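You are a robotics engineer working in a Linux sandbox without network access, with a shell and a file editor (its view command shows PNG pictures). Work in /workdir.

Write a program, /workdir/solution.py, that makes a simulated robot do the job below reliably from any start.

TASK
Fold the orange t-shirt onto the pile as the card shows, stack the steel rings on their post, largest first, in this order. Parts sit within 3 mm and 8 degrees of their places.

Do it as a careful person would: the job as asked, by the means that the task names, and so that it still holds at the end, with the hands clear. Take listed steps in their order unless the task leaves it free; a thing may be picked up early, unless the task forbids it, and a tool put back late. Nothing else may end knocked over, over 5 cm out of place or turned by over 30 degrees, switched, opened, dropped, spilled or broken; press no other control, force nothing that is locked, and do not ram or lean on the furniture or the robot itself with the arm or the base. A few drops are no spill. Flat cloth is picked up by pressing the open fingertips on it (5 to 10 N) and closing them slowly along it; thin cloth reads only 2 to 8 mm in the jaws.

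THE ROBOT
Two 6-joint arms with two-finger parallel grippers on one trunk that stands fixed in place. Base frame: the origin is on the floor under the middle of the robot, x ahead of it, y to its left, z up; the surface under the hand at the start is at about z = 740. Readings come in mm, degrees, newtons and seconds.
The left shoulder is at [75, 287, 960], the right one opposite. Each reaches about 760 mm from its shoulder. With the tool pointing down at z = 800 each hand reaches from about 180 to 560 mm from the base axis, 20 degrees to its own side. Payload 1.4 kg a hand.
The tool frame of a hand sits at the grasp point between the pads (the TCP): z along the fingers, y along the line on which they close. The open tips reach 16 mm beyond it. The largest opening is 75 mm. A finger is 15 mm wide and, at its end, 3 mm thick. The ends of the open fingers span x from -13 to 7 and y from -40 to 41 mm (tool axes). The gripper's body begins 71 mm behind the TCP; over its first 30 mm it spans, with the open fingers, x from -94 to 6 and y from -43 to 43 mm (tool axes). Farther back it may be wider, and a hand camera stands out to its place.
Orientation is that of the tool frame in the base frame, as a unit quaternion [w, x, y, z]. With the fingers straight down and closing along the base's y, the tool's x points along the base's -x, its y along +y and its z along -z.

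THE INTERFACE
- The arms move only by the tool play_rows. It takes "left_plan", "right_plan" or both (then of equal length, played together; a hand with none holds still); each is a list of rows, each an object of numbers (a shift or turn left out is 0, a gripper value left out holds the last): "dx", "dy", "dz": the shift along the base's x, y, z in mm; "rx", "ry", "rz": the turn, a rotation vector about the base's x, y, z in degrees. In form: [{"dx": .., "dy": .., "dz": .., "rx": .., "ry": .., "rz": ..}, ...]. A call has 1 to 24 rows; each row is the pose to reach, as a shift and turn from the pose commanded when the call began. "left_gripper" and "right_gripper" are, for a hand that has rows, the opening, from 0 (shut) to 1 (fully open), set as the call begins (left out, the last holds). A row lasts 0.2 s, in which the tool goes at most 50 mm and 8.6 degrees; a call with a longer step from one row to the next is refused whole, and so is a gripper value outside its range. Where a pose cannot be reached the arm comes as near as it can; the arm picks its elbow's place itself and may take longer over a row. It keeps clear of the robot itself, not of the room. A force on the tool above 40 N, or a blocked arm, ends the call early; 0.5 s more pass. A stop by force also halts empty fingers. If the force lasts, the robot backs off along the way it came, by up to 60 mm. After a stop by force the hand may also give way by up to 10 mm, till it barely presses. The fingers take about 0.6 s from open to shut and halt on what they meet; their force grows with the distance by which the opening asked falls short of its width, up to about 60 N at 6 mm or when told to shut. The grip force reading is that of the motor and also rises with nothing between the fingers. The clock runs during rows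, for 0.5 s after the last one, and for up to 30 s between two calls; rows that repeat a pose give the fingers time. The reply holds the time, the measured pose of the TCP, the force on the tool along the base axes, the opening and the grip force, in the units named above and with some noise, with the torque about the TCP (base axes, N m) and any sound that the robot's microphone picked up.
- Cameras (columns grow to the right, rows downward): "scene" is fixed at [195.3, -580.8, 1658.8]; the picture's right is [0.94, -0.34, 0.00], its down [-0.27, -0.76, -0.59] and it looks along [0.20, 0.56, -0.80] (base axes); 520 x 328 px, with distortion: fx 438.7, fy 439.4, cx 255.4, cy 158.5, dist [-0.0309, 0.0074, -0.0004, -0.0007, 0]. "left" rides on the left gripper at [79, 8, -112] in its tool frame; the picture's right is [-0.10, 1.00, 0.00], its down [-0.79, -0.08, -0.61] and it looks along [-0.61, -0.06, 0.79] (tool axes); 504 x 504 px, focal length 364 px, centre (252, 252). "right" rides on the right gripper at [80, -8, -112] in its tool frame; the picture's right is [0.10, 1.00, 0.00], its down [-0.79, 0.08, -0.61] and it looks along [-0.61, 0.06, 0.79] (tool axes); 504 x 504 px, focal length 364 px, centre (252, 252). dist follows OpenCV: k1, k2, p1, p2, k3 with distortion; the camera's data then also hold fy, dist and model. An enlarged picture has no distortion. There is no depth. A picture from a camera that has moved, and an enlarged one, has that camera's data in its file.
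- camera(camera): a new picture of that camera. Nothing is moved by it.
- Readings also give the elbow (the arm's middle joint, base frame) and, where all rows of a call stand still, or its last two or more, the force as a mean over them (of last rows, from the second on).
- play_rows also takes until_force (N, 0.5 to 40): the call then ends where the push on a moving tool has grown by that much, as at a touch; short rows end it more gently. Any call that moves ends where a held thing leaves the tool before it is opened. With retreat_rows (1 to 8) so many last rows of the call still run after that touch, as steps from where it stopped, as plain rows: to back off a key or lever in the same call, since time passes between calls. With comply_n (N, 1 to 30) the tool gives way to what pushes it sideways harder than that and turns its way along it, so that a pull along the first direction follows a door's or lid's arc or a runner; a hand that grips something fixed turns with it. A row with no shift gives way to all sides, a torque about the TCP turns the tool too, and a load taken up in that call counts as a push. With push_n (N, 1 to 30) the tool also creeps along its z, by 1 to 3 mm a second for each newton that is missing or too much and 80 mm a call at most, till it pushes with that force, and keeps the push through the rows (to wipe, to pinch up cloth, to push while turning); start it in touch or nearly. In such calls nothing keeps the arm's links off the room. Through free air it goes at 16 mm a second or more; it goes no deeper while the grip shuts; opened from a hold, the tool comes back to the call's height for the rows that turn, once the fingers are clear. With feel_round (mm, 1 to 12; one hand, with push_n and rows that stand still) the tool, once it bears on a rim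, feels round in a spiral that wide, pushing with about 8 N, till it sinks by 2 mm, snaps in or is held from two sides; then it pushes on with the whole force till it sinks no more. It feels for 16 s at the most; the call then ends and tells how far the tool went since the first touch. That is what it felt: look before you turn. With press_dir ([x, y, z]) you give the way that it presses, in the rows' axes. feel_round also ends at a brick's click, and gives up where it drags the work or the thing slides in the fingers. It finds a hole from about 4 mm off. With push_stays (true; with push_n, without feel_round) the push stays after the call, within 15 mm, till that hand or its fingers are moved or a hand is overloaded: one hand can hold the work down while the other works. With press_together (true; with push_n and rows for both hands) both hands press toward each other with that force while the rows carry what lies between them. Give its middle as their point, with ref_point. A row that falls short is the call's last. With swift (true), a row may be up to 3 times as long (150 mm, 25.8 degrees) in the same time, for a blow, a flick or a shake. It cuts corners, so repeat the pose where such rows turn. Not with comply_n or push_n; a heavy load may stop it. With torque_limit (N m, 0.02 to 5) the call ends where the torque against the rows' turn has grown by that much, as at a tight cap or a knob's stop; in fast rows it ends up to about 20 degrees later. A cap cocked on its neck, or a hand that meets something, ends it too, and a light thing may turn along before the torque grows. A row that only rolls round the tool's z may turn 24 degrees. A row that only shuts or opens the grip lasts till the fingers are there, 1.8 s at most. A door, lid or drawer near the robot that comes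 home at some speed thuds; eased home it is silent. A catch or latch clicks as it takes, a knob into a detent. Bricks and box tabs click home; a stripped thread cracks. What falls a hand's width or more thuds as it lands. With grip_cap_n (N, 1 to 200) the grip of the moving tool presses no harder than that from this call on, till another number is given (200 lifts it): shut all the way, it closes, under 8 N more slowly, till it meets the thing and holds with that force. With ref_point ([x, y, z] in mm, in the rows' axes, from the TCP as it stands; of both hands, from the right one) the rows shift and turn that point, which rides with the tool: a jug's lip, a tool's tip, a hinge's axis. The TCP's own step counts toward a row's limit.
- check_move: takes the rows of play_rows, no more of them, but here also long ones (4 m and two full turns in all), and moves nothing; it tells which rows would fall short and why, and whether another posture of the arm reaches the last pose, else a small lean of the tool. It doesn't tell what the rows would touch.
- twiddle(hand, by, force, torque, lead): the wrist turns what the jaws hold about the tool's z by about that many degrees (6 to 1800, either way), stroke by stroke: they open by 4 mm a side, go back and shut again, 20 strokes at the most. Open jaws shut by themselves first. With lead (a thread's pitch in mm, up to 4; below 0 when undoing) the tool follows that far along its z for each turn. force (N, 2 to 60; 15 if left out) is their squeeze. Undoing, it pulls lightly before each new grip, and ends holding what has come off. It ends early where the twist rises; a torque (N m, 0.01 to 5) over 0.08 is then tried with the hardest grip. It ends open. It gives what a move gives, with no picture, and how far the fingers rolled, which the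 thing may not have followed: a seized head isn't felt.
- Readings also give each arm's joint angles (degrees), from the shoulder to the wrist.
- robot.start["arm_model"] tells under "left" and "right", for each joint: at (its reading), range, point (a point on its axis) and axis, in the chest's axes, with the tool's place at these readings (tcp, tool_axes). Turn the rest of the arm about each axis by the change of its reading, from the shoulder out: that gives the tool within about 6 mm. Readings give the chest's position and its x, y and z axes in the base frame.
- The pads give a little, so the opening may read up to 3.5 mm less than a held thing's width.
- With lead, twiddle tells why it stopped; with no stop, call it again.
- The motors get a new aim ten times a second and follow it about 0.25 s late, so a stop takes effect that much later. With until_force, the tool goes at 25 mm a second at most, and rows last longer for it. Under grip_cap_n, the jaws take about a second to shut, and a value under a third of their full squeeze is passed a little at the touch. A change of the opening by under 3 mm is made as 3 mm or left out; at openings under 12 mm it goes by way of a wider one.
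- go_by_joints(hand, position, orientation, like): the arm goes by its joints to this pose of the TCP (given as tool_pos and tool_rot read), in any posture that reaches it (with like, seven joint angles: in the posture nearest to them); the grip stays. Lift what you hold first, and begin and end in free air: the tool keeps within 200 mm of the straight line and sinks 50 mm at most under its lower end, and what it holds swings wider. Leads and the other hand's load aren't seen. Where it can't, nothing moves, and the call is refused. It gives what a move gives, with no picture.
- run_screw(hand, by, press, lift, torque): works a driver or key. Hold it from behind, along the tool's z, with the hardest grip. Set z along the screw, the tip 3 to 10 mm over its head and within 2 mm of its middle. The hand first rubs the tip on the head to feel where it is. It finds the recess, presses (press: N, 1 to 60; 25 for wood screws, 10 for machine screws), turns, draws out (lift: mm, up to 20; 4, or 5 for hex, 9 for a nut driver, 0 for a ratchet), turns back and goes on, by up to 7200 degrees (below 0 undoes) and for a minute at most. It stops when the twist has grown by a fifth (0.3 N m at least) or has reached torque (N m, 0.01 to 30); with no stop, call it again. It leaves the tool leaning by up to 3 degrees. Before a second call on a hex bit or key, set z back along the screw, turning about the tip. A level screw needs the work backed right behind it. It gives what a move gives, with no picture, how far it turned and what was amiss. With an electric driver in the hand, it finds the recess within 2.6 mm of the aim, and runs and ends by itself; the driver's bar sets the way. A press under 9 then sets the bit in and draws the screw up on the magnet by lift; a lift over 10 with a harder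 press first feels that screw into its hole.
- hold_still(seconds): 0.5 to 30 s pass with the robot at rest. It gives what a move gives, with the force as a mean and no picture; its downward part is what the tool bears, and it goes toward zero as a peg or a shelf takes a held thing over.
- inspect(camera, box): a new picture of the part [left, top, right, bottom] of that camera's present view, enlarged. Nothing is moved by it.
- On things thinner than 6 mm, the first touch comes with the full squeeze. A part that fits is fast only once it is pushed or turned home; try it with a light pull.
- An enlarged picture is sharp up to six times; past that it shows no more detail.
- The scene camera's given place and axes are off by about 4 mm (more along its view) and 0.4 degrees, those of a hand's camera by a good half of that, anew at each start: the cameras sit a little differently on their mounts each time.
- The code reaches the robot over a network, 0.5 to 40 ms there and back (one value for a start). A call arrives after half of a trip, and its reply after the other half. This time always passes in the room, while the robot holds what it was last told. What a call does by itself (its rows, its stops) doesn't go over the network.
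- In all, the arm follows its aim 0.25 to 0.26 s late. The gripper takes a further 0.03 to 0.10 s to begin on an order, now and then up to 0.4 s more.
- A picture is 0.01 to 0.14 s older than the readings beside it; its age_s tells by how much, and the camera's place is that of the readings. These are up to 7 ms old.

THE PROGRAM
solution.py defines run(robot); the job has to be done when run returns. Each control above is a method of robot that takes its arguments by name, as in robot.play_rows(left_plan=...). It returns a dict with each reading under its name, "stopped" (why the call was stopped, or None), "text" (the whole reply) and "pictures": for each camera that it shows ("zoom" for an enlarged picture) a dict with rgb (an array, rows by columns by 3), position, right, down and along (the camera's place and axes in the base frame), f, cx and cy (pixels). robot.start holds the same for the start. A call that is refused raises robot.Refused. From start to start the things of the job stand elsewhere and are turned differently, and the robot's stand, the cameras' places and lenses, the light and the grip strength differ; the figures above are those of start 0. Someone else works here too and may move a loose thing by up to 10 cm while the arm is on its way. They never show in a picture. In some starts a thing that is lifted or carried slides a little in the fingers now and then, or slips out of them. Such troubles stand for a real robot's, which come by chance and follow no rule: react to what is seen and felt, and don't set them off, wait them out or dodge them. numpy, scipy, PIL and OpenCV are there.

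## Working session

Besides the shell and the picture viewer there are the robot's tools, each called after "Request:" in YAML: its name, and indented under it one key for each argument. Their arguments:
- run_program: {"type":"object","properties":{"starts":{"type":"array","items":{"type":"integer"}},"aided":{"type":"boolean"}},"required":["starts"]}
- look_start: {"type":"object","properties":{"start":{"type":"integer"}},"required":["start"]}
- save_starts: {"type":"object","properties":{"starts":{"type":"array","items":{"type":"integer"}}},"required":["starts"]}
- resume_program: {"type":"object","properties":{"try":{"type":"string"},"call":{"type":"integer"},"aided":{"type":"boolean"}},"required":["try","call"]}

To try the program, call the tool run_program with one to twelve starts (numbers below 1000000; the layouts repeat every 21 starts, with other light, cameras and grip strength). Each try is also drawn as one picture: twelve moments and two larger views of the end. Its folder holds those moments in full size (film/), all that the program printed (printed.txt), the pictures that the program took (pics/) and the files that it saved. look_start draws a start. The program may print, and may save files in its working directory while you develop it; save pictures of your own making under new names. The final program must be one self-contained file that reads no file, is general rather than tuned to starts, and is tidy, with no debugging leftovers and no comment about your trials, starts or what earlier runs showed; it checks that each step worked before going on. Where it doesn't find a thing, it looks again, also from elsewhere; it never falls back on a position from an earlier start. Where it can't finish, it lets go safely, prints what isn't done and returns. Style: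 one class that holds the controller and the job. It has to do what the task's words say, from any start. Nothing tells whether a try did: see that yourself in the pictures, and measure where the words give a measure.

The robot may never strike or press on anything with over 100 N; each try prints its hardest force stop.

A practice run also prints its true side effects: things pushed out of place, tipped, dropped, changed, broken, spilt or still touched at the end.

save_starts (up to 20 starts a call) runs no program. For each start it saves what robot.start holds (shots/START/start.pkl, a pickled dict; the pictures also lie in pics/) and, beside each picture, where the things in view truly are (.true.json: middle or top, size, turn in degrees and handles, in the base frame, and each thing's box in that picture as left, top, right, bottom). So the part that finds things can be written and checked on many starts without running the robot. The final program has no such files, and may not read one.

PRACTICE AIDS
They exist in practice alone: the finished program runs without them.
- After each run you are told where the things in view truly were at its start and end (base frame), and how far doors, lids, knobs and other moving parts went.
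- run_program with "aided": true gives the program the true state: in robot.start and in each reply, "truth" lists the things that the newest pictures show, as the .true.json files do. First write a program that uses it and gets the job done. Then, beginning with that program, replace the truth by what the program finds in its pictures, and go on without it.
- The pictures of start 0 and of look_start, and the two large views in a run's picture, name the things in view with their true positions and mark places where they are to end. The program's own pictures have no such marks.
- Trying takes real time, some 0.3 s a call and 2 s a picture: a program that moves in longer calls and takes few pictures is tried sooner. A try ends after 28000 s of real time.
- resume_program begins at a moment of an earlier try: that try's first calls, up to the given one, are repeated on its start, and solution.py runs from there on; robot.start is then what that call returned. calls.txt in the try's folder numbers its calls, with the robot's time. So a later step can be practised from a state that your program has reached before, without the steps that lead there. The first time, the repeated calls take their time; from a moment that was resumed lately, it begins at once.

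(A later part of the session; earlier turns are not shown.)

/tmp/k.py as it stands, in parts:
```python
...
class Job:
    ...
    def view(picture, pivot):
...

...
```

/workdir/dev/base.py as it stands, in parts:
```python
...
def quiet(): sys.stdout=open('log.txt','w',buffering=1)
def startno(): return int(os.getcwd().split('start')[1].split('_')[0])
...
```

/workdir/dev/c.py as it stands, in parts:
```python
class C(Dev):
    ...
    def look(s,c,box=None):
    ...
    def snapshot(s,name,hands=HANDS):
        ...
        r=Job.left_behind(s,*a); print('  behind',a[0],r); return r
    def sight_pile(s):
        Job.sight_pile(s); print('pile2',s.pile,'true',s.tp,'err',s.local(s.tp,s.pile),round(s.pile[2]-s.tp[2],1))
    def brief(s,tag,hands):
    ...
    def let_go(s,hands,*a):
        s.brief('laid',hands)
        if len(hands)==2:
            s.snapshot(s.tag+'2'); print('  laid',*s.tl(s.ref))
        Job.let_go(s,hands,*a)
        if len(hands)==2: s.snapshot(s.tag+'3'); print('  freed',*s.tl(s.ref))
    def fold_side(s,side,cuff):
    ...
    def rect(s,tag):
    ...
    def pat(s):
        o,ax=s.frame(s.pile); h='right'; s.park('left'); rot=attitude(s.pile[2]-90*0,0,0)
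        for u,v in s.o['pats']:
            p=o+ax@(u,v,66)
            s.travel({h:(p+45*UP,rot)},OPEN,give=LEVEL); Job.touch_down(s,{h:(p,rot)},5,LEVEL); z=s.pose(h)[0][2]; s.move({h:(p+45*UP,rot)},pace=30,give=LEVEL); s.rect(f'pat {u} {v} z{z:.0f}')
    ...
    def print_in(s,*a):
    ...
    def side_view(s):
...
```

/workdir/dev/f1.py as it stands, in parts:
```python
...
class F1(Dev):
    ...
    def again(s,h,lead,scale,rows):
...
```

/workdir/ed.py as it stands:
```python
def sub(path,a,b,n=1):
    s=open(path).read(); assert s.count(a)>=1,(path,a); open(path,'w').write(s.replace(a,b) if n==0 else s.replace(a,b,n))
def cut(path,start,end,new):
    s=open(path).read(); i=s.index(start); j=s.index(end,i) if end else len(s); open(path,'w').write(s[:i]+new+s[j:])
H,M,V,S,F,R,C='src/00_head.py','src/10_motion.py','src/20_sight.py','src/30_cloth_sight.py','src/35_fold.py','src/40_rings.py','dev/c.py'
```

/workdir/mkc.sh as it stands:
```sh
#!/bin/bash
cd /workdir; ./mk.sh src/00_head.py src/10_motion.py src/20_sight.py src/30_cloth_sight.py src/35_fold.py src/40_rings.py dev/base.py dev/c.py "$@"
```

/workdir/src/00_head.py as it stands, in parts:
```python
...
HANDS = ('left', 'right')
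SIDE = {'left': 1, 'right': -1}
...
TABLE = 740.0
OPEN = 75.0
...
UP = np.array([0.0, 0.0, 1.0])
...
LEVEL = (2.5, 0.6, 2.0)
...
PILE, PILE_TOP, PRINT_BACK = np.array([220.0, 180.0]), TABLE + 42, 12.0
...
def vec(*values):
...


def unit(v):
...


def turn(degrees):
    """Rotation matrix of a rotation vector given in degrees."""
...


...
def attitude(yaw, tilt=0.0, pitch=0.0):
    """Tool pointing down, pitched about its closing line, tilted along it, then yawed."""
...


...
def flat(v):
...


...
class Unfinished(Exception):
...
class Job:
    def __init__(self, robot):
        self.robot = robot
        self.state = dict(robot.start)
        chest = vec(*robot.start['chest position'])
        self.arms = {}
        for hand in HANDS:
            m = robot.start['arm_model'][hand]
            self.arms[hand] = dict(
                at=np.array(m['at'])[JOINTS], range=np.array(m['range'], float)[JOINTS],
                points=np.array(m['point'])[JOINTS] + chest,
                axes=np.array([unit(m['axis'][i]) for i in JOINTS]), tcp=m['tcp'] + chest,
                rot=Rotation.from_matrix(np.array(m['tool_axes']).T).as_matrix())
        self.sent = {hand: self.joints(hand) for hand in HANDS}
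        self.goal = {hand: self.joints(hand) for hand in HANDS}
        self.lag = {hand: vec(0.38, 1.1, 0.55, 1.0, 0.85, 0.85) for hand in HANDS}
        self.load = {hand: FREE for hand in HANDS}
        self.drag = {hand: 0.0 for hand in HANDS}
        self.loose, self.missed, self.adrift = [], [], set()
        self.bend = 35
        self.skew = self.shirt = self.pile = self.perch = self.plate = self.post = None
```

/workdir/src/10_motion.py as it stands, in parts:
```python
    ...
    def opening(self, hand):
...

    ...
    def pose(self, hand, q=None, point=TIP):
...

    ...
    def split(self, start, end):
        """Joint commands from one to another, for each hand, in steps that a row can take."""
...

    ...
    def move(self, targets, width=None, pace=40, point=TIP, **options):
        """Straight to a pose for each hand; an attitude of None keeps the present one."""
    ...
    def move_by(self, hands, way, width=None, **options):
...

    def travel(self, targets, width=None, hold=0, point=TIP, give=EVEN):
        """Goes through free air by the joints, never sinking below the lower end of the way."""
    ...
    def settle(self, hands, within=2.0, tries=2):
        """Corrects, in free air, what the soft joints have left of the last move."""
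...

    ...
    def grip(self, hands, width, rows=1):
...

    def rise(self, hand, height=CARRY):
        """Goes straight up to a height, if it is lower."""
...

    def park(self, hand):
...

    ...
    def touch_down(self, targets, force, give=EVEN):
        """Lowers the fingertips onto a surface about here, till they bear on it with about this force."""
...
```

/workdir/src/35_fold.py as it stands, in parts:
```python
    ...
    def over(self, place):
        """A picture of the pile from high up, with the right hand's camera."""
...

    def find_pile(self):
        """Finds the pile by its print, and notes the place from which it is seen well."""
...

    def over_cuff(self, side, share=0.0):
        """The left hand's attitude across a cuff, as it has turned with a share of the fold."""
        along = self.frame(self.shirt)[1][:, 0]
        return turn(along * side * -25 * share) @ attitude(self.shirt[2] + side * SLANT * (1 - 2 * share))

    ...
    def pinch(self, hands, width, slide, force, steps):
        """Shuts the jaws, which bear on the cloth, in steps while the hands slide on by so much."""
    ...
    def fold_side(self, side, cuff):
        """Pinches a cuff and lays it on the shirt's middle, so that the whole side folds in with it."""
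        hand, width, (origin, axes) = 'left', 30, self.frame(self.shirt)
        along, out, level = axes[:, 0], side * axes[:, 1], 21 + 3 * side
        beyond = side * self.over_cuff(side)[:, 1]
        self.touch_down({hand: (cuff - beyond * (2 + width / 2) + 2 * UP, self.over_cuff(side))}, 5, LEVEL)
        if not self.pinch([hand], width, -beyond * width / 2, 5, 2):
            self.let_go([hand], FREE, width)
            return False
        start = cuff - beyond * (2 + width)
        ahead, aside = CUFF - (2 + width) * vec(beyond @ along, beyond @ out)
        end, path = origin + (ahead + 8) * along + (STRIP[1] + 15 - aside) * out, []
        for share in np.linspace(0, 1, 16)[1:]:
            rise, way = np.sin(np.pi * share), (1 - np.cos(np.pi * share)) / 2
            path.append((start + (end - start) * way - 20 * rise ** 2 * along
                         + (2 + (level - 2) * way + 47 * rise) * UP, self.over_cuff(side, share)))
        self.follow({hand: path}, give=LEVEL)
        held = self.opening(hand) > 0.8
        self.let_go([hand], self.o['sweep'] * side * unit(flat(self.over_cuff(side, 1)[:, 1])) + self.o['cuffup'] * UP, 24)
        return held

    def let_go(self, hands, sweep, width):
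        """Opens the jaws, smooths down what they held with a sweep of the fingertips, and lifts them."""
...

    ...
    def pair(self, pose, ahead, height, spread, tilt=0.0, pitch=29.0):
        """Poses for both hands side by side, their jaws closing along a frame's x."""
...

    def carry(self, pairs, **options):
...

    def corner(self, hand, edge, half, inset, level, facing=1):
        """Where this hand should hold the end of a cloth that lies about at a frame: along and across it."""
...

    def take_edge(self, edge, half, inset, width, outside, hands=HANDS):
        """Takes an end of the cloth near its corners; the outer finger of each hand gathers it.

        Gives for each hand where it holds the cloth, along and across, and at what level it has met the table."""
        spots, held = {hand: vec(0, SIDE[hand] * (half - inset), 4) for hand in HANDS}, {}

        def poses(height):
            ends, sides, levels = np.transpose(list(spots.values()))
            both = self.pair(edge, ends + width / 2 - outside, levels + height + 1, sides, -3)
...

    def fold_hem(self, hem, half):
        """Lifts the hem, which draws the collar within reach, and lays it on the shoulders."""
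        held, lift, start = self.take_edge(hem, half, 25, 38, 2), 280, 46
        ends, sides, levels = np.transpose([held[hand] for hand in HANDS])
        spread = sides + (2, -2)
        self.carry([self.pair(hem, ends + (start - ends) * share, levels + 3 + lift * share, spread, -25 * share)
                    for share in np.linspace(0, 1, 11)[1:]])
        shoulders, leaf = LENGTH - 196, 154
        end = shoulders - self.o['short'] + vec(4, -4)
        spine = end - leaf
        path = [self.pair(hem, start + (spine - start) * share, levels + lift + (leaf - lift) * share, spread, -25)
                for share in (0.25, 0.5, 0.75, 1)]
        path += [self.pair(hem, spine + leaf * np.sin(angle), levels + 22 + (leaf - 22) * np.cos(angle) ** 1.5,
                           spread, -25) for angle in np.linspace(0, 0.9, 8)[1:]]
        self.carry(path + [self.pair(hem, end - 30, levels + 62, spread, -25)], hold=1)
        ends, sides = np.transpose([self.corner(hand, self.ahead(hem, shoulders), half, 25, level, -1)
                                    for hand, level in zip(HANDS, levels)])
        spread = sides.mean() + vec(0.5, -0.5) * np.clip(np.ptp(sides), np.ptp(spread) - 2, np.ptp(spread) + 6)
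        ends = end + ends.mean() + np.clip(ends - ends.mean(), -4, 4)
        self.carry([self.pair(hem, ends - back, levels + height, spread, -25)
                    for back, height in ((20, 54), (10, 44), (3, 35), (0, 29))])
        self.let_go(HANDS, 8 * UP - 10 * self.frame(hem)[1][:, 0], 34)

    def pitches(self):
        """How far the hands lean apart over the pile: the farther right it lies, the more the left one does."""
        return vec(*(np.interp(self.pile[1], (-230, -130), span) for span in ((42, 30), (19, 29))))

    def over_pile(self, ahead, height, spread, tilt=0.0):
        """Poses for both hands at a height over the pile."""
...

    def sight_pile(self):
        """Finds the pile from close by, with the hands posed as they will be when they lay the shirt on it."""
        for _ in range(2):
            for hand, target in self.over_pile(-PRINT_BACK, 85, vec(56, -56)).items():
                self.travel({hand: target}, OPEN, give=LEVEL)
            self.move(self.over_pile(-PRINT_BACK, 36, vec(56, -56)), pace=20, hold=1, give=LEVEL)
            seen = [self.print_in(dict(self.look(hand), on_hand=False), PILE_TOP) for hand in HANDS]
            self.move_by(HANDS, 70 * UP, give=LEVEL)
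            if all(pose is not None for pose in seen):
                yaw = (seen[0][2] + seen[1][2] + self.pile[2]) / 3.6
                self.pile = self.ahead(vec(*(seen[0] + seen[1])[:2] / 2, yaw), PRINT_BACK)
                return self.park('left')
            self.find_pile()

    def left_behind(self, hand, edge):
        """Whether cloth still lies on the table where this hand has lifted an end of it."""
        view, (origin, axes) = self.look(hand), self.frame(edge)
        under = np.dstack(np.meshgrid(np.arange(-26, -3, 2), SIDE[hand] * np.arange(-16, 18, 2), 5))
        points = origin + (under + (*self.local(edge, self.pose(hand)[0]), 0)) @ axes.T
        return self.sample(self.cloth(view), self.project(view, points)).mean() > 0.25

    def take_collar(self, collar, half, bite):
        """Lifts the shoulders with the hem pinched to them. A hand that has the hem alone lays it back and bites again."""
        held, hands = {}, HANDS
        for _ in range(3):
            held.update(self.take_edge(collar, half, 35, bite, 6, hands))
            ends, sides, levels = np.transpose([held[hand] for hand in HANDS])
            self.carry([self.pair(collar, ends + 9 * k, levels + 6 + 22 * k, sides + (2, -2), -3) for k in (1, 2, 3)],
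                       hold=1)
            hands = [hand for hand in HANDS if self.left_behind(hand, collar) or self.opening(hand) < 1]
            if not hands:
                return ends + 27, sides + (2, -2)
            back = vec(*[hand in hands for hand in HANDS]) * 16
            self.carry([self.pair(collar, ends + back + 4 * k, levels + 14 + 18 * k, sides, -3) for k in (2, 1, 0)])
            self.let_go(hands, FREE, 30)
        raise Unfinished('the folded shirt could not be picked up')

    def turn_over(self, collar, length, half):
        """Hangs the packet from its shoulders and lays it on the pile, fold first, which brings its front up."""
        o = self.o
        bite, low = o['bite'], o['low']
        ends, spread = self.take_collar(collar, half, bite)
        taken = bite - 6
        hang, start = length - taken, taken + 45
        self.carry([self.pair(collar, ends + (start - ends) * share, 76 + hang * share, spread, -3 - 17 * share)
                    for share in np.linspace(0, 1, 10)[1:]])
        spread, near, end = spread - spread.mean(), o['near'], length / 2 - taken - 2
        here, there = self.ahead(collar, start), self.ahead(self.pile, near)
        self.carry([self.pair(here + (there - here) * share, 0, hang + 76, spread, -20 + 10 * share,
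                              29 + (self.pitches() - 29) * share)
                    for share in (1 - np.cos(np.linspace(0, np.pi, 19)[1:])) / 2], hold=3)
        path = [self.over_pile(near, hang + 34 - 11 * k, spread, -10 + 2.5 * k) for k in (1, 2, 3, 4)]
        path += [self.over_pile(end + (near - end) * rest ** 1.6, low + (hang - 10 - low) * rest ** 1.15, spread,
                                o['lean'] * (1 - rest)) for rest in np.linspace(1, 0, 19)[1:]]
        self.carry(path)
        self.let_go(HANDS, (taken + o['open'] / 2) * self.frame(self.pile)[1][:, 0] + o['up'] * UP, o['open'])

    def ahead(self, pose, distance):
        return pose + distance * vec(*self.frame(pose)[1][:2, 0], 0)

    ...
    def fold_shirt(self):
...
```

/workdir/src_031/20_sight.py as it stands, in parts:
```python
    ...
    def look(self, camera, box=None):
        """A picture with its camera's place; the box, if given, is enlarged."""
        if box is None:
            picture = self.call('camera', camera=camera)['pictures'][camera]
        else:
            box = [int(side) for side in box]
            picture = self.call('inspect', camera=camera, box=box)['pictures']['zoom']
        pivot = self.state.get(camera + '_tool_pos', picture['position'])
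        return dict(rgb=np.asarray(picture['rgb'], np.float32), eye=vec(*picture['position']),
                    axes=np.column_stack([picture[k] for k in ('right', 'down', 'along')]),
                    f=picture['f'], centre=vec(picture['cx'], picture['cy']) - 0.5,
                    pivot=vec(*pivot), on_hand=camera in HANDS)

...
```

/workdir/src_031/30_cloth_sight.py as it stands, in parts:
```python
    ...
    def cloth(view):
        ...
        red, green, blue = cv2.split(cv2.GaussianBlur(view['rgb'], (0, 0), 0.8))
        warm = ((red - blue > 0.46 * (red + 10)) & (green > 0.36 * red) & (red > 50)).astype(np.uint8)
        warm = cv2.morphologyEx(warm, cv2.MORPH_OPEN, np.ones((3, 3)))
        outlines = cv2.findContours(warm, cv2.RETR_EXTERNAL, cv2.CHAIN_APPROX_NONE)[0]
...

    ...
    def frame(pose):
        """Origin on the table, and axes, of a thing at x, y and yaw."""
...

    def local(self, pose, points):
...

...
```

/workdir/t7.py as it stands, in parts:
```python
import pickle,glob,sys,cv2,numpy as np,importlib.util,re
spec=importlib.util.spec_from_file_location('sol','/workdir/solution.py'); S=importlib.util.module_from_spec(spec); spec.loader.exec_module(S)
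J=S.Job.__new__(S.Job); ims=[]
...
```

```bash
cd /workdir; cp -r src src_033; cat > /tmp/e.py <<'E'
import sys; sys.path.insert(0,'/workdir')
from ed import *
sub(H,"        self.bend = 35\n","""        self.bend = 35
        self.cast = {}
        for camera, picture in robot.start['pictures'].items():
            red, _, blue = cv2.split(np.asarray(picture['rgb'], np.float32))
            self.cast[camera] = np.median(((red - blue) / (red + 10))[blue >= np.percentile(blue, 80)])
""")
sub(V,"on_hand=camera in HANDS)","on_hand=camera in HANDS, cast=self.cast[camera])")
sub(S,"""        warm = ((red - blue > 0.46 * (red + 10)) & (green > 0.36 * red) & (red > 50)).astype(np.uint8)
""","""        least = np.clip(0.34 + 0.6 * view['cast'], 0.46, 0.62)
        warm = ((red - blue > least * (red + 10)) & (green > 0.36 * red) & (red > 50)).astype(np.uint8)
""")
# cuffs
sub(F,"turn(along * side * -25 * share)","turn(along * side * self.o['cuff'][side][0] * share)")
sub(F,"side * axes[:, 1], 21 + 3 * side\n","side * axes[:, 1], 21 + 3 * side + self.o['cuff'][side][1]\n")
sub(F,"""        self.let_go([hand], self.o['sweep'] * side * unit(flat(self.over_cuff(side, 1)[:, 1])) + self.o['cuffup'] * UP, 24)
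""","""        _, _, back, up, wide = self.o['cuff'][side]
        self.let_go([hand], back * side * unit(flat(self.over_cuff(side, 1)[:, 1])) + up * UP, wide)
""")
cut(F,"    def take_edge(","    def fold_hem(",'''    def take_edge(self, edge, half, inset, width, tilt, inside, force, slide, hands=HANDS):
        """Takes an end of the cloth near its corners; the outer finger of each hand, tilted down, gathers it.

        Gives for each hand where it holds the cloth, along and across, and at what level it has met the table."""
        spots, held = {hand: vec(0, SIDE[hand] * (half - inset), 4) for hand in HANDS}, {}
        cos, sin = np.cos(np.radians(tilt)), np.sin(np.radians(tilt))

        def poses(height):
            ends, sides, levels = np.transpose(list(spots.values()))
            both = self.pair(edge, ends + inside + width / 2 * cos, levels + height + width / 2 * sin, sides, -tilt)
            return {hand: both[hand] for hand in hands}

        for hand, target in poses(91).items():
            self.travel({hand: target}, width, give=LEVEL)
        for _ in range(3):
            self.move(poses(34), width, pace=20, hold=1, give=LEVEL)
            self.settle(hands, 4, 1)
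            for hand in hands:
                spots[hand][:2] = self.corner(hand, edge, half, inset, spots[hand][2])
            for last in (False, True):
                done, astray = self.touch_down(poses(0), force, LEVEL), 0
                for hand in hands if done else ():
                    tip = self.pose(hand)[0]
                    spots[hand][2] = np.clip(tip[2] - TABLE - width / 2 * sin - 2, -6, 16)
                    if not last:
                        spots[hand][1] = self.corner(hand, edge, half, inset, spots[hand][2])[1]
                        astray = max(astray, abs(spots[hand][1] - self.local(edge, tip)[1]))
                if last or done and astray < 8:
                    break
                self.move(poses(36), pace=12, hold=1, give=LEVEL)
            way = self.frame(edge)[1] @ vec(cos, 0, -0.6 * sin) * slide * width
            for hand in self.pinch(hands, width, way, force, int(width / 16)):
                held[hand] = vec(*self.local(edge, self.pose(hand)[0]), spots[hand][2])
            hands, width = [hand for hand in hands if hand not in held], min(width + 6, OPEN)
            if not hands:
                return held
            self.grip(hands, width)
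            self.move_by(hands, 30 * UP, pace=15, hold=1, give=LEVEL)
        raise Unfinished('the shirt could not be pinched')

''')
sub(F,"self.take_edge(hem, half, 25, 38, 2)","self.take_edge(hem, half, 25, 38, 3, -2, 4, 0.28)")
cut(F,"        end = shoulders - self.o['short']","    def pitches(",'''        end, lean = shoulders - self.o['short'] + vec(7, -7), self.o['hemlean']
        spine = end - leaf
        path = [self.pair(hem, start + (spine - start) * share, levels + lift + (leaf - lift) * share, spread, -25)
                for share in (0.25, 0.5, 0.75, 1)]
        path += [self.pair(hem, spine + leaf * np.sin(angle), levels + 22 + (leaf - 22) * np.cos(angle) ** 1.5,
                           spread, -25 + (lean + 25) * angle / 1.3) for angle in np.linspace(0, 0.9, 8)[1:]]
        self.carry(path + [self.pair(hem, end - 30, levels + 62, spread, lean)], hold=1)
        ends, sides = np.transpose([self.corner(hand, self.ahead(hem, shoulders), half, 25, level, -1)
                                    for hand, level in zip(HANDS, levels)])
        spread = sides.mean() + vec(0.5, -0.5) * np.clip(np.ptp(sides), np.ptp(spread) - 2, np.ptp(spread) + 6)
        ends = end + ends.mean() + np.clip(ends - ends.mean(), -4, 4)
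        self.carry([self.pair(hem, ends - back, levels + height, spread, lean)
                    for back, height in ((20, 54), (10, 44), (3, 35), (0, 27))])
        self.let_go(HANDS, 44 * self.frame(hem)[1][:, 0] + 16 * UP, 26)

''')
cut(F,"    def sight_pile(","    def left_behind(",'''    def near_pile(self, yaw):
        """The pile's pose as the right hand's camera shows it from straight above, with the fingertips close by."""
        rot = attitude(self.pile[2] + yaw, 0, -24)
        place = flat(self.ahead(self.pile, -PRINT_BACK)) + PILE_TOP * UP - 22 * unit(flat(rot[:, 0]))
        self.travel({'right': (place + 80 * UP, rot)}, OPEN)
        self.move({'right': (place + 24 * UP, rot)}, pace=20, hold=1)
        seen = self.print_in(dict(self.look('right'), on_hand=False), PILE_TOP)
        self.rise('right', PILE_TOP + 90)
        return None if seen is None else self.ahead(seen, PRINT_BACK)

    def sight_pile(self):
        """Finds the pile from close by, from two sides."""
        for _ in range(2):
            seen = [self.near_pile(yaw) for yaw in (0, 90)]
            if all(pose is not None for pose in seen):
                self.pile = vec(*np.mean(seen, 0)[:2], np.mean(seen + [self.pile], 0)[2])
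                return
            self.find_pile()

''')
cut(F,"    def take_collar(","    def ahead(",'''    def take_collar(self, collar, half, bite):
        """Lifts the shoulders with the hem pinched to them. A hand that has the hem alone lays it back and bites again."""
        held, hands, o = {}, HANDS, self.o
        for tried in range(3):
            held.update(self.take_edge(collar, half, 32, bite, o['tilt'] + 4 * tried, o['inside'], 6, o['slide'], hands))
            ends, sides, levels = np.transpose([held[hand] for hand in HANDS])
            self.carry([self.pair(collar, ends + 7 * k, levels + 6 + 22 * k, sides + (2, -2), -10) for k in (1, 2, 3)],
                       hold=1)
            hands = [hand for hand in HANDS if self.left_behind(hand, collar) or self.opening(hand) < 1]
            if not hands:
                return ends + 21, sides + (2, -2)
            back = vec(*[hand in hands for hand in HANDS]) * 8
            self.carry([self.pair(collar, ends + back + 4 * k, levels + 14 + 18 * k, sides, -10) for k in (2, 1, 0)])
            self.let_go(hands, FREE, 30)
        raise Unfinished('the folded shirt could not be picked up')

    def turn_over(self, collar, length, half):
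        """Hangs the packet from its shoulders and lays it on the pile, fold first, which brings its front up."""
        o = self.o
        bite, low = o['bite'], o['low']
        ends, spread = self.take_collar(collar, half, bite)
        taken = bite + o['inside']
        hang, start = length - taken, taken + 30
        self.carry([self.pair(collar, ends + (start - ends) * share, 76 + (hang + 10) * share, spread, -10 - 10 * share)
                    for share in np.linspace(0, 1, 10)[1:]])
        spread, near, end = spread - spread.mean(), o['near'], length / 2 - taken + o['over']
        here, there = self.ahead(collar, start), self.ahead(self.pile, near)
        self.carry([self.pair(here + (there - here) * share, 0, hang + 86, spread, -20 + 10 * share,
                              29 + (self.pitches() - 29) * share)
                    for share in (1 - np.cos(np.linspace(0, np.pi, 19)[1:])) / 2], hold=3)
        path = [self.over_pile(near, hang + 44 - 11 * k, spread, -10 + 2.5 * k) for k in (1, 2, 3, 4)]
        path += [self.over_pile(end + (near - end) * rest ** 1.6, low + (hang - low) * rest ** 1.15, spread,
                                o['lean'] * (1 - rest)) for rest in np.linspace(1, 0, 19)[1:]]
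        self.carry(path)
        self.let_go(HANDS, (taken + o['open'] / 2 - 10) * self.frame(self.pile)[1][:, 0] + o['up'] * UP, o['open'])

''')
sub(C,"""    def sight_pile(s):
""","""    def near_pile(s,yaw):
        r=Job.near_pile(s,yaw); print('  near',yaw,r if r is None else (s.local(s.tp,r),round(r[2]-s.tp[2],1))); return r
    def sight_pile(s):
""")
sub(C,"        if len(hands)==2:\n            s.snapshot(s.tag+'2')","        if len(hands)==2 and s.tag:\n            s.snapshot(s.tag+'2')")
sub(C,"        if len(hands)==2: s.snapshot(s.tag+'3')","        if len(hands)==2 and s.tag: s.snapshot(s.tag+'3')")
E
python3 /tmp/e.py; for d in runs/033_start{2067,2113,2158,2209,2249}; do grep -E "^\{|  turn |  held|lifted|hang|  laid|freed|pat|RESULT|pile2" $d/log.txt | tail -n +1 | cut -c1-200; done
```

```text
{'short': 50, 'bite': 70, 'lean': 28, 'low': 40, 'up': -10, 'open': 30, 'near': -112, 'sweep': 45, 'cuffup': 6, 'pats': ((60, 0), (-10, 0), (-75, 0))}
  held {'left': array([46.1, 75. ,  2.3]), 'right': array([ 15.2, -49.1,   9. ])} [[20, -51, 8], [47, 82, 6], [353, -24, 25], [351, 12, 15], [422, 0, 2]] top 48.0
  laid [[209, -55, 33], [224, 81, 27], [198, -38, 7], [202, 15, 11], [270, 1, 2]] top 50.0
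  freed [[266, -46, 24], [239, 83, 26], [198, -38, 9], [201, 15, 12], [270, 2, 2]] top 43.0
pile2 [ 288.9 -186.3    1.7] true [ 289. -177.    5.] err [-0.9 -9.2] -3.3
  turn (array([279.1, 210.9,  -0.1]), np.float64(221.7347945760764), np.float64(89.83527999094224))
  held {'left': array([61.4, 62.8,  4.4]), 'right': array([ 43. , -40. ,  11.3])} [[58, 62, 28], [48, -52, 41], [89, 47, 9], [76, -4, 10], [18, 8, 7]] top 48.0
  lifted [[84, 64, 93], [75, -53, 105], [101, 48, 34], [94, -4, 44], [37, -5, 51]] top 113.0
  held {'left': array([74.1, 65.3,  3.3])} [[71, 75, 22], [51, -53, 47], [97, 47, 8], [80, -4, 9], [24, 9, 7]] top 55.0
  lifted [[96, 77, 87], [76, -56, 103], [97, 41, 14], [94, -8, 37], [46, -3, 43]] top 110.0
  held {'left': array([80.3, 66.6,  4.7])} [[77, 90, 26], [53, -54, 48], [104, 45, 7], [84, -6, 9], [31, 7, 2]] top 55.0
  lifted [[103, 92, 91], [76, -53, 104], [117, 47, 43], [103, -3, 52], [46, 1, 52]] top 112.0
  hang [[-110, 85, 233], [-118, -60, 261], [-112, 34, 158], [-102, -9, 185], [-154, -17, 221]] top 270.0
  laid [[56, 75, 90], [62, -70, 107], [-5, 32, 65], [19, -17, 53], [50, -28, 91]] top 123.0
  freed [[91, 74, 55], [119, -56, 51], [-8, 33, 61], [18, -16, 53], [71, -18, 55]] top 87.0
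RESULT rect [[-96, 52], [-81, -99], [129, -75], [84, 101]] own [[91, 74, 55], [119, -56, 51], [-8, 33, 61], [18, -16, 53], [71, -18, 55]] top 87.0 pile [ 289. -177.    5.]
  pat 60 0 z788 top 43.0 [[-96, 52], [-81, -99], [128, -78], [84, 100]] neck [69, -22, 47]
  pat -10 0 z790 top 41.0 [[-97, 53], [-81, -99], [128, -78], [84, 101]] neck [69, -22, 47]
  pat -75 0 z788 top 41.0 [[-98, 53], [-81, -97], [129, -78], [85, 100]] neck [70, -22, 47]
RESULT rect [[-98, 53], [-81, -97], [129, -78], [85, 100]] own [[92, 73, 54], [118, -52, 44], [-8, 34, 54], [19, -16, 53], [70, -22, 47]] top 83.0 pile [ 288. -177.    5.]
{'short': 50, 'bite': 60, 'lean': 10, 'low': 26, 'up': 0, 'open': 30, 'near': -122, 'sweep': 60, 'cuffup': 0, 'pats': ((60, 0), (-10, 0), (-75, 0))}
  held {'left': array([47. , 68.5, -0.3]), 'right': array([ 26.6, -51.6,   7.6])} [[27, -48, 6], [46, 57, 12], [362, 22, 36], [365, 10, 16], [421, 6, 2]] top 47.0
  laid [[189, -49, 32], [194, 61, 34], [196, 19, 18], [194, 12, 13], [249, 6, 2]] top 51.0
  freed [[218, -51, 28], [221, 61, 22], [196, 19, 24], [194, 12, 14], [249, 6, 2]] top 50.0
pile2 [ 297.5 -159.3    0.8] true [ 295. -171.    1.] err [ 2.7 11.7] -0.2
  turn (array([300.2, 188.5,   3.2]), np.float64(215.5625836007914), np.float64(96.224408087633))
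  held {'left': array([52.2, 61.7,  1.7]), 'right': array([ 39.5, -48.6,   8.4])} [[51, 41, 28], [31, -39, 19], [64, -15, 14], [66, -7, 10], [16, 7, 12]] top 46.0
  lifted [[77, 43, 89], [60, -42, 88], [74, -12, 41], [73, -4, 32], [37, 14, 58]] top 107.0
  hang [[-128, 50, 254], [-133, -32, 245], [-136, 0, 195], [-147, 3, 188], [-170, 20, 233]] top 272.0
  laid [[53, 47, 87], [53, -28, 84], [15, 10, 63], [10, 7, 68], [35, 18, 103]] top 111.0
  freed [[92, 26, 49], [76, -27, 64], [14, 9, 63], [9, 7, 70], [69, -2, 72]] top 98.0
RESULT rect [[-95, -65], [91, -47], [118, 57], [-76, 119]] own [[92, 26, 49], [76, -27, 64], [14, 9, 63], [9, 7, 70], [69, -2, 72]] top 98.0 pile [ 295. -171.    1.]
  pat 60 0 z789 top 52.0 [[-96, -65], [86, -52], [118, 57], [-76, 119]] neck [70, -1, 71]
  pat -10 0 z789 top 42.0 [[-94, -65], [89, -53], [118, 57], [-76, 119]] neck [72, -1, 70]
  pat -75 0 z789 top 42.0 [[-96, -62], [89, -52], [119, 58], [-77, 119]] neck [73, 0, 70]
RESULT rect [[-96, -62], [89, -52], [119, 58], [-77, 119]] own [[93, 24, 48], [82, -20, 56], [16, 11, 63], [11, 7, 66], [73, 0, 70]] top 84.0 pile [ 295. -171.    1.]
{'short': 50, 'bite': 70, 'lean': 28, 'low': 26, 'up': 0, 'open': 50, 'near': -112, 'sweep': 60, 'cuffup': 6, 'pats': ((60, 0), (-10, 0), (-75, 0))}
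  held {'left': array([43.7, 88.5,  3.9]), 'right': array([ 10.6, -63.2,   4.6])} [[-2, -35, 6], [44, 78, 11], [352, -36, 20], [351, 5, 19], [421, 0, 2]] top 35.0
  laid [[185, -37, 46], [216, 75, 29], [193, -34, 10], [196, 7, 15], [262, -5, 2]] top 58.0
  freed [[255, -43, 22], [240, 76, 24], [192, -34, 10], [195, 7, 16], [263, -5, 2]] top 49.0
pile2 [ 292.4 -218.8    3.8] true [ 297. -204.    1.] err [ -4.9 -14.7] 2.8
  turn (array([288.7, 204.5,   5.3]), np.float64(219.60630595842434), np.float64(93.75176761457179))
  held {'left': array([59. , 79.8,  4.9]), 'right': array([ 53.7, -64. ,   7.2])} [[32, 55, 25], [53, -64, 29], [80, 41, 10], [78, -2, 12], [36, 6, 11]] top 44.0
  lifted [[59, 55, 88], [78, -65, 89], [97, 43, 47], [96, -1, 47], [63, 6, 72]] top 100.0
  hang [[-133, 37, 236], [-116, -84, 250], [-98, 23, 186], [-95, -22, 192], [-128, -12, 225]] top 262.0
  laid [[31, 38, 93], [56, -80, 82], [3, 26, 52], [13, -18, 53], [30, -8, 77]] top 93.0
  freed [[90, 28, 63], [88, -74, 53], [1, 26, 53], [13, -17, 54], [78, -4, 49]] top 85.0
RESULT rect [[-88, 56], [-75, -126], [103, -96], [82, 74]] own [[90, 28, 63], [88, -74, 53], [1, 26, 53], [13, -17, 54], [78, -4, 49]] top 85.0 pile [ 297. -204.    1.]
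  pat 60 0 z789 top 43.0 [[-88, 56], [-74, -126], [105, -97], [82, 75]] neck [78, -3, 48]
  pat -10 0 z791 top 40.0 [[-87, 57], [-73, -126], [105, -98], [82, 75]] neck [79, -3, 48]
  pat -75 0 z788 top 38.0 [[-89, 57], [-76, -124], [105, -98], [82, 75]] neck [79, -3, 49]
RESULT rect [[-89, 57], [-76, -124], [105, -98], [82, 75]] own [[90, 26, 63], [89, -74, 48], [3, 26, 51], [15, -17, 55], [79, -3, 49]] top 80.0 pile [ 297. -204.    1.]
{'short': 60, 'bite': 60, 'lean': 28, 'low': 26, 'up': 0, 'open': 50, 'near': -122, 'sweep': 32, 'cuffup': 6, 'pats': ((60, 0), (-10, 0), (-75, 0))}
  held {'left': array([38.3, 63.2,  4.6]), 'right': array([ 20.3, -38.2,  11.5])} [[24, -45, 10], [37, 58, 11], [369, -2, 41], [355, -2, 18], [427, 0, 2]] top 44.0
  laid [[192, -49, 33], [205, 59, 30], [216, -19, 16], [202, 0, 10], [271, -2, 2]] top 52.0
  freed [[226, -59, 42], [215, 64, 31], [215, -19, 15], [201, 0, 12], [270, 0, 2]] top 50.0
pile2 [ 341.  -249.3    4.7] true [ 341. -236.    3.] err [ -0.7 -13.3] 1.7
  turn (array([285.4, 218.6,  -7.4]), np.float64(227.64593175458248), np.float64(89.15002739636134))
  held {'left': array([48.8, 70.5,  3.7]), 'right': array([ 51.7, -32.7,  15.5])} [[52, 74, 22], [57, -42, 13], [69, 36, 14], [82, 18, 10], [18, 15, 2]] top 42.0
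  lifted [[79, 79, 88], [85, -42, 81], [72, 37, 21], [85, 18, 14], [26, 18, 29]] top 88.0
  held {'left': array([56.2, 73.9,  4.1])} [[58, 86, 23], [59, -42, 18], [80, 43, 12], [91, 22, 10], [43, 27, 10]] top 43.0
  lifted [[87, 91, 89], [86, -39, 79], [101, 47, 52], [105, 27, 39], [67, 38, 72]] top 89.0
  hang [[-122, 62, 244], [-123, -71, 249], [-88, 10, 173], [-104, -13, 172], [-140, 9, 234]] top 256.0
  laid [[59, 64, 71], [64, -68, 71], [0, 6, 46], [-2, -14, 61], [55, 4, 82]] top 99.0
  freed [[78, 59, 55], [70, -58, 43], [-1, 6, 47], [-4, -14, 61], [71, 3, 43]] top 87.0
RESULT rect [[-100, 73], [-117, -102], [70, -85], [58, 83]] own [[78, 59, 55], [70, -58, 43], [-1, 6, 47], [-4, -14, 61], [71, 3, 43]] top 87.0 pile [ 341. -236.    3.]
  pat 60 0 z783 top 45.0 [[-100, 73], [-117, -102], [71, -86], [59, 81]] neck [71, 3, 43]
  pat -10 0 z792 top 39.0 [[-100, 74], [-116, -103], [76, -86], [61, 82]] neck [73, 3, 43]
  pat -75 0 z791 top 37.0 [[-101, 74], [-116, -103], [75, -87], [61, 82]] neck [73, 3, 43]
RESULT rect [[-101, 74], [-116, -103], [75, -87], [61, 82]] own [[81, 57, 54], [70, -60, 43], [0, 2, 46], [-1, -15, 59], [73, 3, 43]] top 79.0 pile [ 341. -236.    3.]
{'short': 60, 'bite': 70, 'lean': 28, 'low': 40, 'up': -10, 'open': 50, 'near': -122, 'sweep': 32, 'cuffup': 0, 'pats': ((60, 0), (-10, 0), (-75, 0))}
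  held {'left': array([43.6, 66.8,  7.6]), 'right': array([ 34.2, -62.9,   6.7])} [[28, -58, 12], [42, 71, 9], [353, -5, 40], [361, -15, 15], [422, -7, 2]] top 46.0
  laid [[186, -104, 40], [209, 30, 28], [216, -67, 25], [220, -63, 11], [280, -58, 2]] top 55.0
  freed [[207, -96, 49], [207, 25, 43], [216, -67, 28], [220, -63, 12], [280, -58, 2]] top 62.0
pile2 [ 284.5 -193.5    5.7] true [ 288. -162.    4.] err [ -5.7 -31.2] 1.7
  turn (array([283.6, 210.5,   4.9]), np.float64(231.66291969849885), np.float64(88.66132495382492))
  held {'left': array([55.8, 60.6, 10.2]), 'right': array([ 52.6, -57.8,  10.6])} [[54, 54, 22], [48, -65, 16], [79, 26, 15], [68, 21, 13], [22, 0, 4]] top 39.0
  lifted [[80, 54, 90], [74, -70, 75], [92, 25, 47], [84, 22, 48], [35, -13, 52]] top 99.0
  hang [[-119, 37, 239], [-130, -96, 248], [-106, -2, 167], [-112, 7, 180], [-159, -37, 233]] top 256.0
  laid [[52, 35, 81], [49, -98, 82], [-11, -9, 57], [3, 4, 60], [35, -39, 88]] top 103.0
  freed [[80, 34, 55], [70, -92, 47], [-13, -9, 57], [1, 5, 61], [61, -32, 47]] top 90.0
RESULT rect [[-107, 31], [-85, -143], [81, -114], [77, 66]] own [[80, 34, 55], [70, -92, 47], [-13, -9, 57], [1, 5, 61], [61, -32, 47]] top 90.0 pile [ 288. -162.    4.]
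  pat 60 0 z786 top 46.0 [[-107, 31], [-85, -143], [82, -116], [77, 67]] neck [63, -34, 48]
  pat -10 0 z789 top 41.0 [[-107, 31], [-85, -142], [82, -115], [77, 67]] neck [65, -35, 47]
  pat -75 0 z788 top 40.0 [[-109, 31], [-83, -141], [82, -113], [77, 67]] neck [65, -36, 47]
RESULT rect [[-109, 31], [-83, -141], [82, -113], [77, 67]] own [[82, 31, 49], [70, -96, 45], [-10, -10, 52], [4, 4, 60], [65, -36, 47]] top 82.0 pile [ 288. -162.    4.]
```

```bash
cd /workdir; cat > dev/c3.py <<'E'

import traceback
def run(robot):
    quiet(); b=C(robot); k=startno()//21%12
    CV=[(-25,0,22,6,28),(25,10,-30,18,60),(-25,10,0,0,60)]
    bite,tilt,inside,slide=[(62,11,6,.5),(72,11,13,.5),(62,16,13,.5),(72,16,6,.5),(62,11,13,.38),(72,11,6,.38),(62,16,6,.38),(72,16,13,.38),(56,14,13,.5),(56,14,18,.5),(66,14,8,.5),(56,18,8,.5)][k]
    b.o=dict(short=52,hemlean=(-25,10)[(k+k//4)%2],bite=bite,tilt=tilt,inside=inside,slide=slide,lean=28,low=26,up=0,open=50,near=-132,over=18,
             cuff={-1:CV[k%3],1:CV[(k+1+k//6)%3]},pats=((60,0),(-10,0),(-75,0))); print(b.o)
    try:
        try: b.fold_shirt(); b.bend=52; b.pat(); b.over(b.perch); b.side_view()
        except Unfinished as e: print('UNFINISHED',e); b.tag=''; b.let_go(HANDS,FREE,60)
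    except Exception: print(traceback.format_exc())
E
python3 - <<'E'
import sys; sys.path.insert(0,'/workdir')
from ed import *
sub(F,"    def over_cuff(self, side, share=0.0):","    def over_cuff(self, side, share=0.0):")
sub(C,"        o,ax=s.frame(s.pile); h='right'; s.park('left');","        s.rect('unpatted'); o,ax=s.frame(s.pile); h='right'; s.park('left');")
E
./mkc.sh dev/r2.py dev/c3.py; for n in 2268 2290; do python3 fake.py $n /workdir/fk.py; tail -12 /tmp/f_start$n/log.txt | cut -c1-200; done; python3 -c "print([2268+21*k+l for k,l in enumerate([0,1,2,3,5,6,8,9,11,13,17,19])])"
```

```text
  [192] carried t=301.0 rt=19 | [345.1 292.9 982.7] e[ 0.6 -0.9  7.3] z[ 0.3 -0.5] Fz0.5 o3 | [346.3 112.7 990.6] e[-0.2 -0.6 15.3] z[0.3 0.5] Fz0.2 o3
  [193] carried t=310.4 rt=20 | [154.2 -75.7 978.1] e[ 1.3 -8.4  2.7] z[ 0.2 -0.5] Fz0.5 o3 | [ 160.6 -250.1  979.3] e[-2.1 -2.6  3.9] z[0.2 0.4] Fz0.2 o3
  hang [[-87, 306, 2], [-72, 639, 2], [276, 711, 3], [256, 206, 3], [354, 455, 2]] top 8.0
  [196] carried t=320.2 rt=21 | [342.9 -55.6 803.7] e[-0.4  1.3 -4.3] z[-0.4 -0.6] Fz0.5 o3 | [ 352.9 -236.4  806.3] e[-0.2  0.9 -1.7] z[-0.5  0.4] Fz0.2 o3
  [196] laid t=320.2 rt=21 | [342.9 -55.6 803.7] e[-0.4  1.3 -4.3] z[-0.4 -0.6] Fz0.5 o3 | [ 352.9 -236.4  806.3] e[-0.2  0.9 -1.7] z[-0.5  0.4] Fz0.2 o3
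  laid [[-87, 306, 2], [-72, 639, 2], [276, 711, 3], [256, 206, 3], [354, 455, 2]] top 8.0
  freed [[-87, 306, 2], [-72, 639, 2], [276, 711, 3], [256, 206, 3], [354, 455, 2]] top 8.0
  unpatted top -34.0 [[-72, 639], [-87, 306], [256, 206], [276, 711]] neck [354, 455, 2]
  pat 60 0 z743 top -34.0 [[-72, 639], [-87, 306], [256, 206], [276, 711]] neck [354, 455, 2]
  pat -10 0 z743 top -34.0 [[-72, 639], [-87, 306], [256, 206], [276, 711]] neck [354, 455, 2]
  pat -75 0 z743 top -34.0 [[-72, 639], [-87, 306], [256, 206], [276, 711]] neck [354, 455, 2]
RESULT rect [[-72, 639], [-87, 306], [256, 206], [276, 711]] own [[-87, 306, 2], [-72, 639, 2], [276, 711, 3], [256, 206, 3], [354, 455, 2]] top 8.0 pile [ 288. -175.    3.]
  [195] carried t=305.6 rt=20 | [359.3 291.8 965.6] e[ 0.7 -0.8  7.3] z[ 0.3 -0.5] Fz0.5 o3 | [378.9 119.1 975.2] e[ 5.1 -3.9 16.8] z[0.3 0.5] Fz0.2 o3
  [196] carried t=315.0 rt=21 | [154.2 -79.5 960.2] e[ 1.  -7.1  1.9] z[ 0.2 -0.5] Fz0.5 o3 | [ 161.3 -240.5  963.9] e[-1.1  1.9  5.5] z[0.1 0.5] Fz0.2 o3
  hang [[-99, 200, 2], [-136, 531, 2], [198, 654, 3], [254, 153, 3], [313, 413, 2]] top 8.0
  [199] carried t=324.8 rt=21 | [326.4 -61.8 803.9] e[-0.2  1.3 -4.1] z[-0.4 -0.6] Fz0.5 o3 | [ 335.9 -232.   806.7] e[ 0.1  1.  -1.3] z[-0.5  0.4] Fz0.2 o3
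  [199] laid t=324.8 rt=21 | [326.4 -61.8 803.9] e[-0.2  1.3 -4.1] z[-0.4 -0.6] Fz0.5 o3 | [ 335.9 -232.   806.7] e[ 0.1  1.  -1.3] z[-0.5  0.4] Fz0.2 o3
  laid [[-99, 200, 2], [-136, 531, 2], [198, 654, 3], [254, 153, 3], [313, 413, 2]] top 8.0
  freed [[-99, 200, 2], [-136, 531, 2], [198, 654, 3], [254, 153, 3], [313, 413, 2]] top 8.0
  unpatted top -34.0 [[-136, 531], [-99, 200], [254, 153], [198, 654]] neck [313, 413, 2]
  pat 60 0 z743 top -34.0 [[-136, 531], [-99, 200], [254, 153], [198, 654]] neck [313, 413, 2]
  pat -10 0 z743 top -34.0 [[-136, 531], [-99, 200], [254, 153], [198, 654]] neck [313, 413, 2]
  pat -75 0 z743 top -34.0 [[-136, 531], [-99, 200], [254, 153], [198, 654]] neck [313, 413, 2]
RESULT rect [[-136, 531], [-99, 200], [254, 153], [198, 654]] own [[-99, 200, 2], [-136, 531, 2], [198, 654, 3], [254, 153, 3], [313, 413, 2]] top 8.0 pile [292. -92.  -1.]
[2268, 2290, 2312, 2334, 2357, 2379, 2402, 2424, 2447, 2470, 2495, 2518]
```

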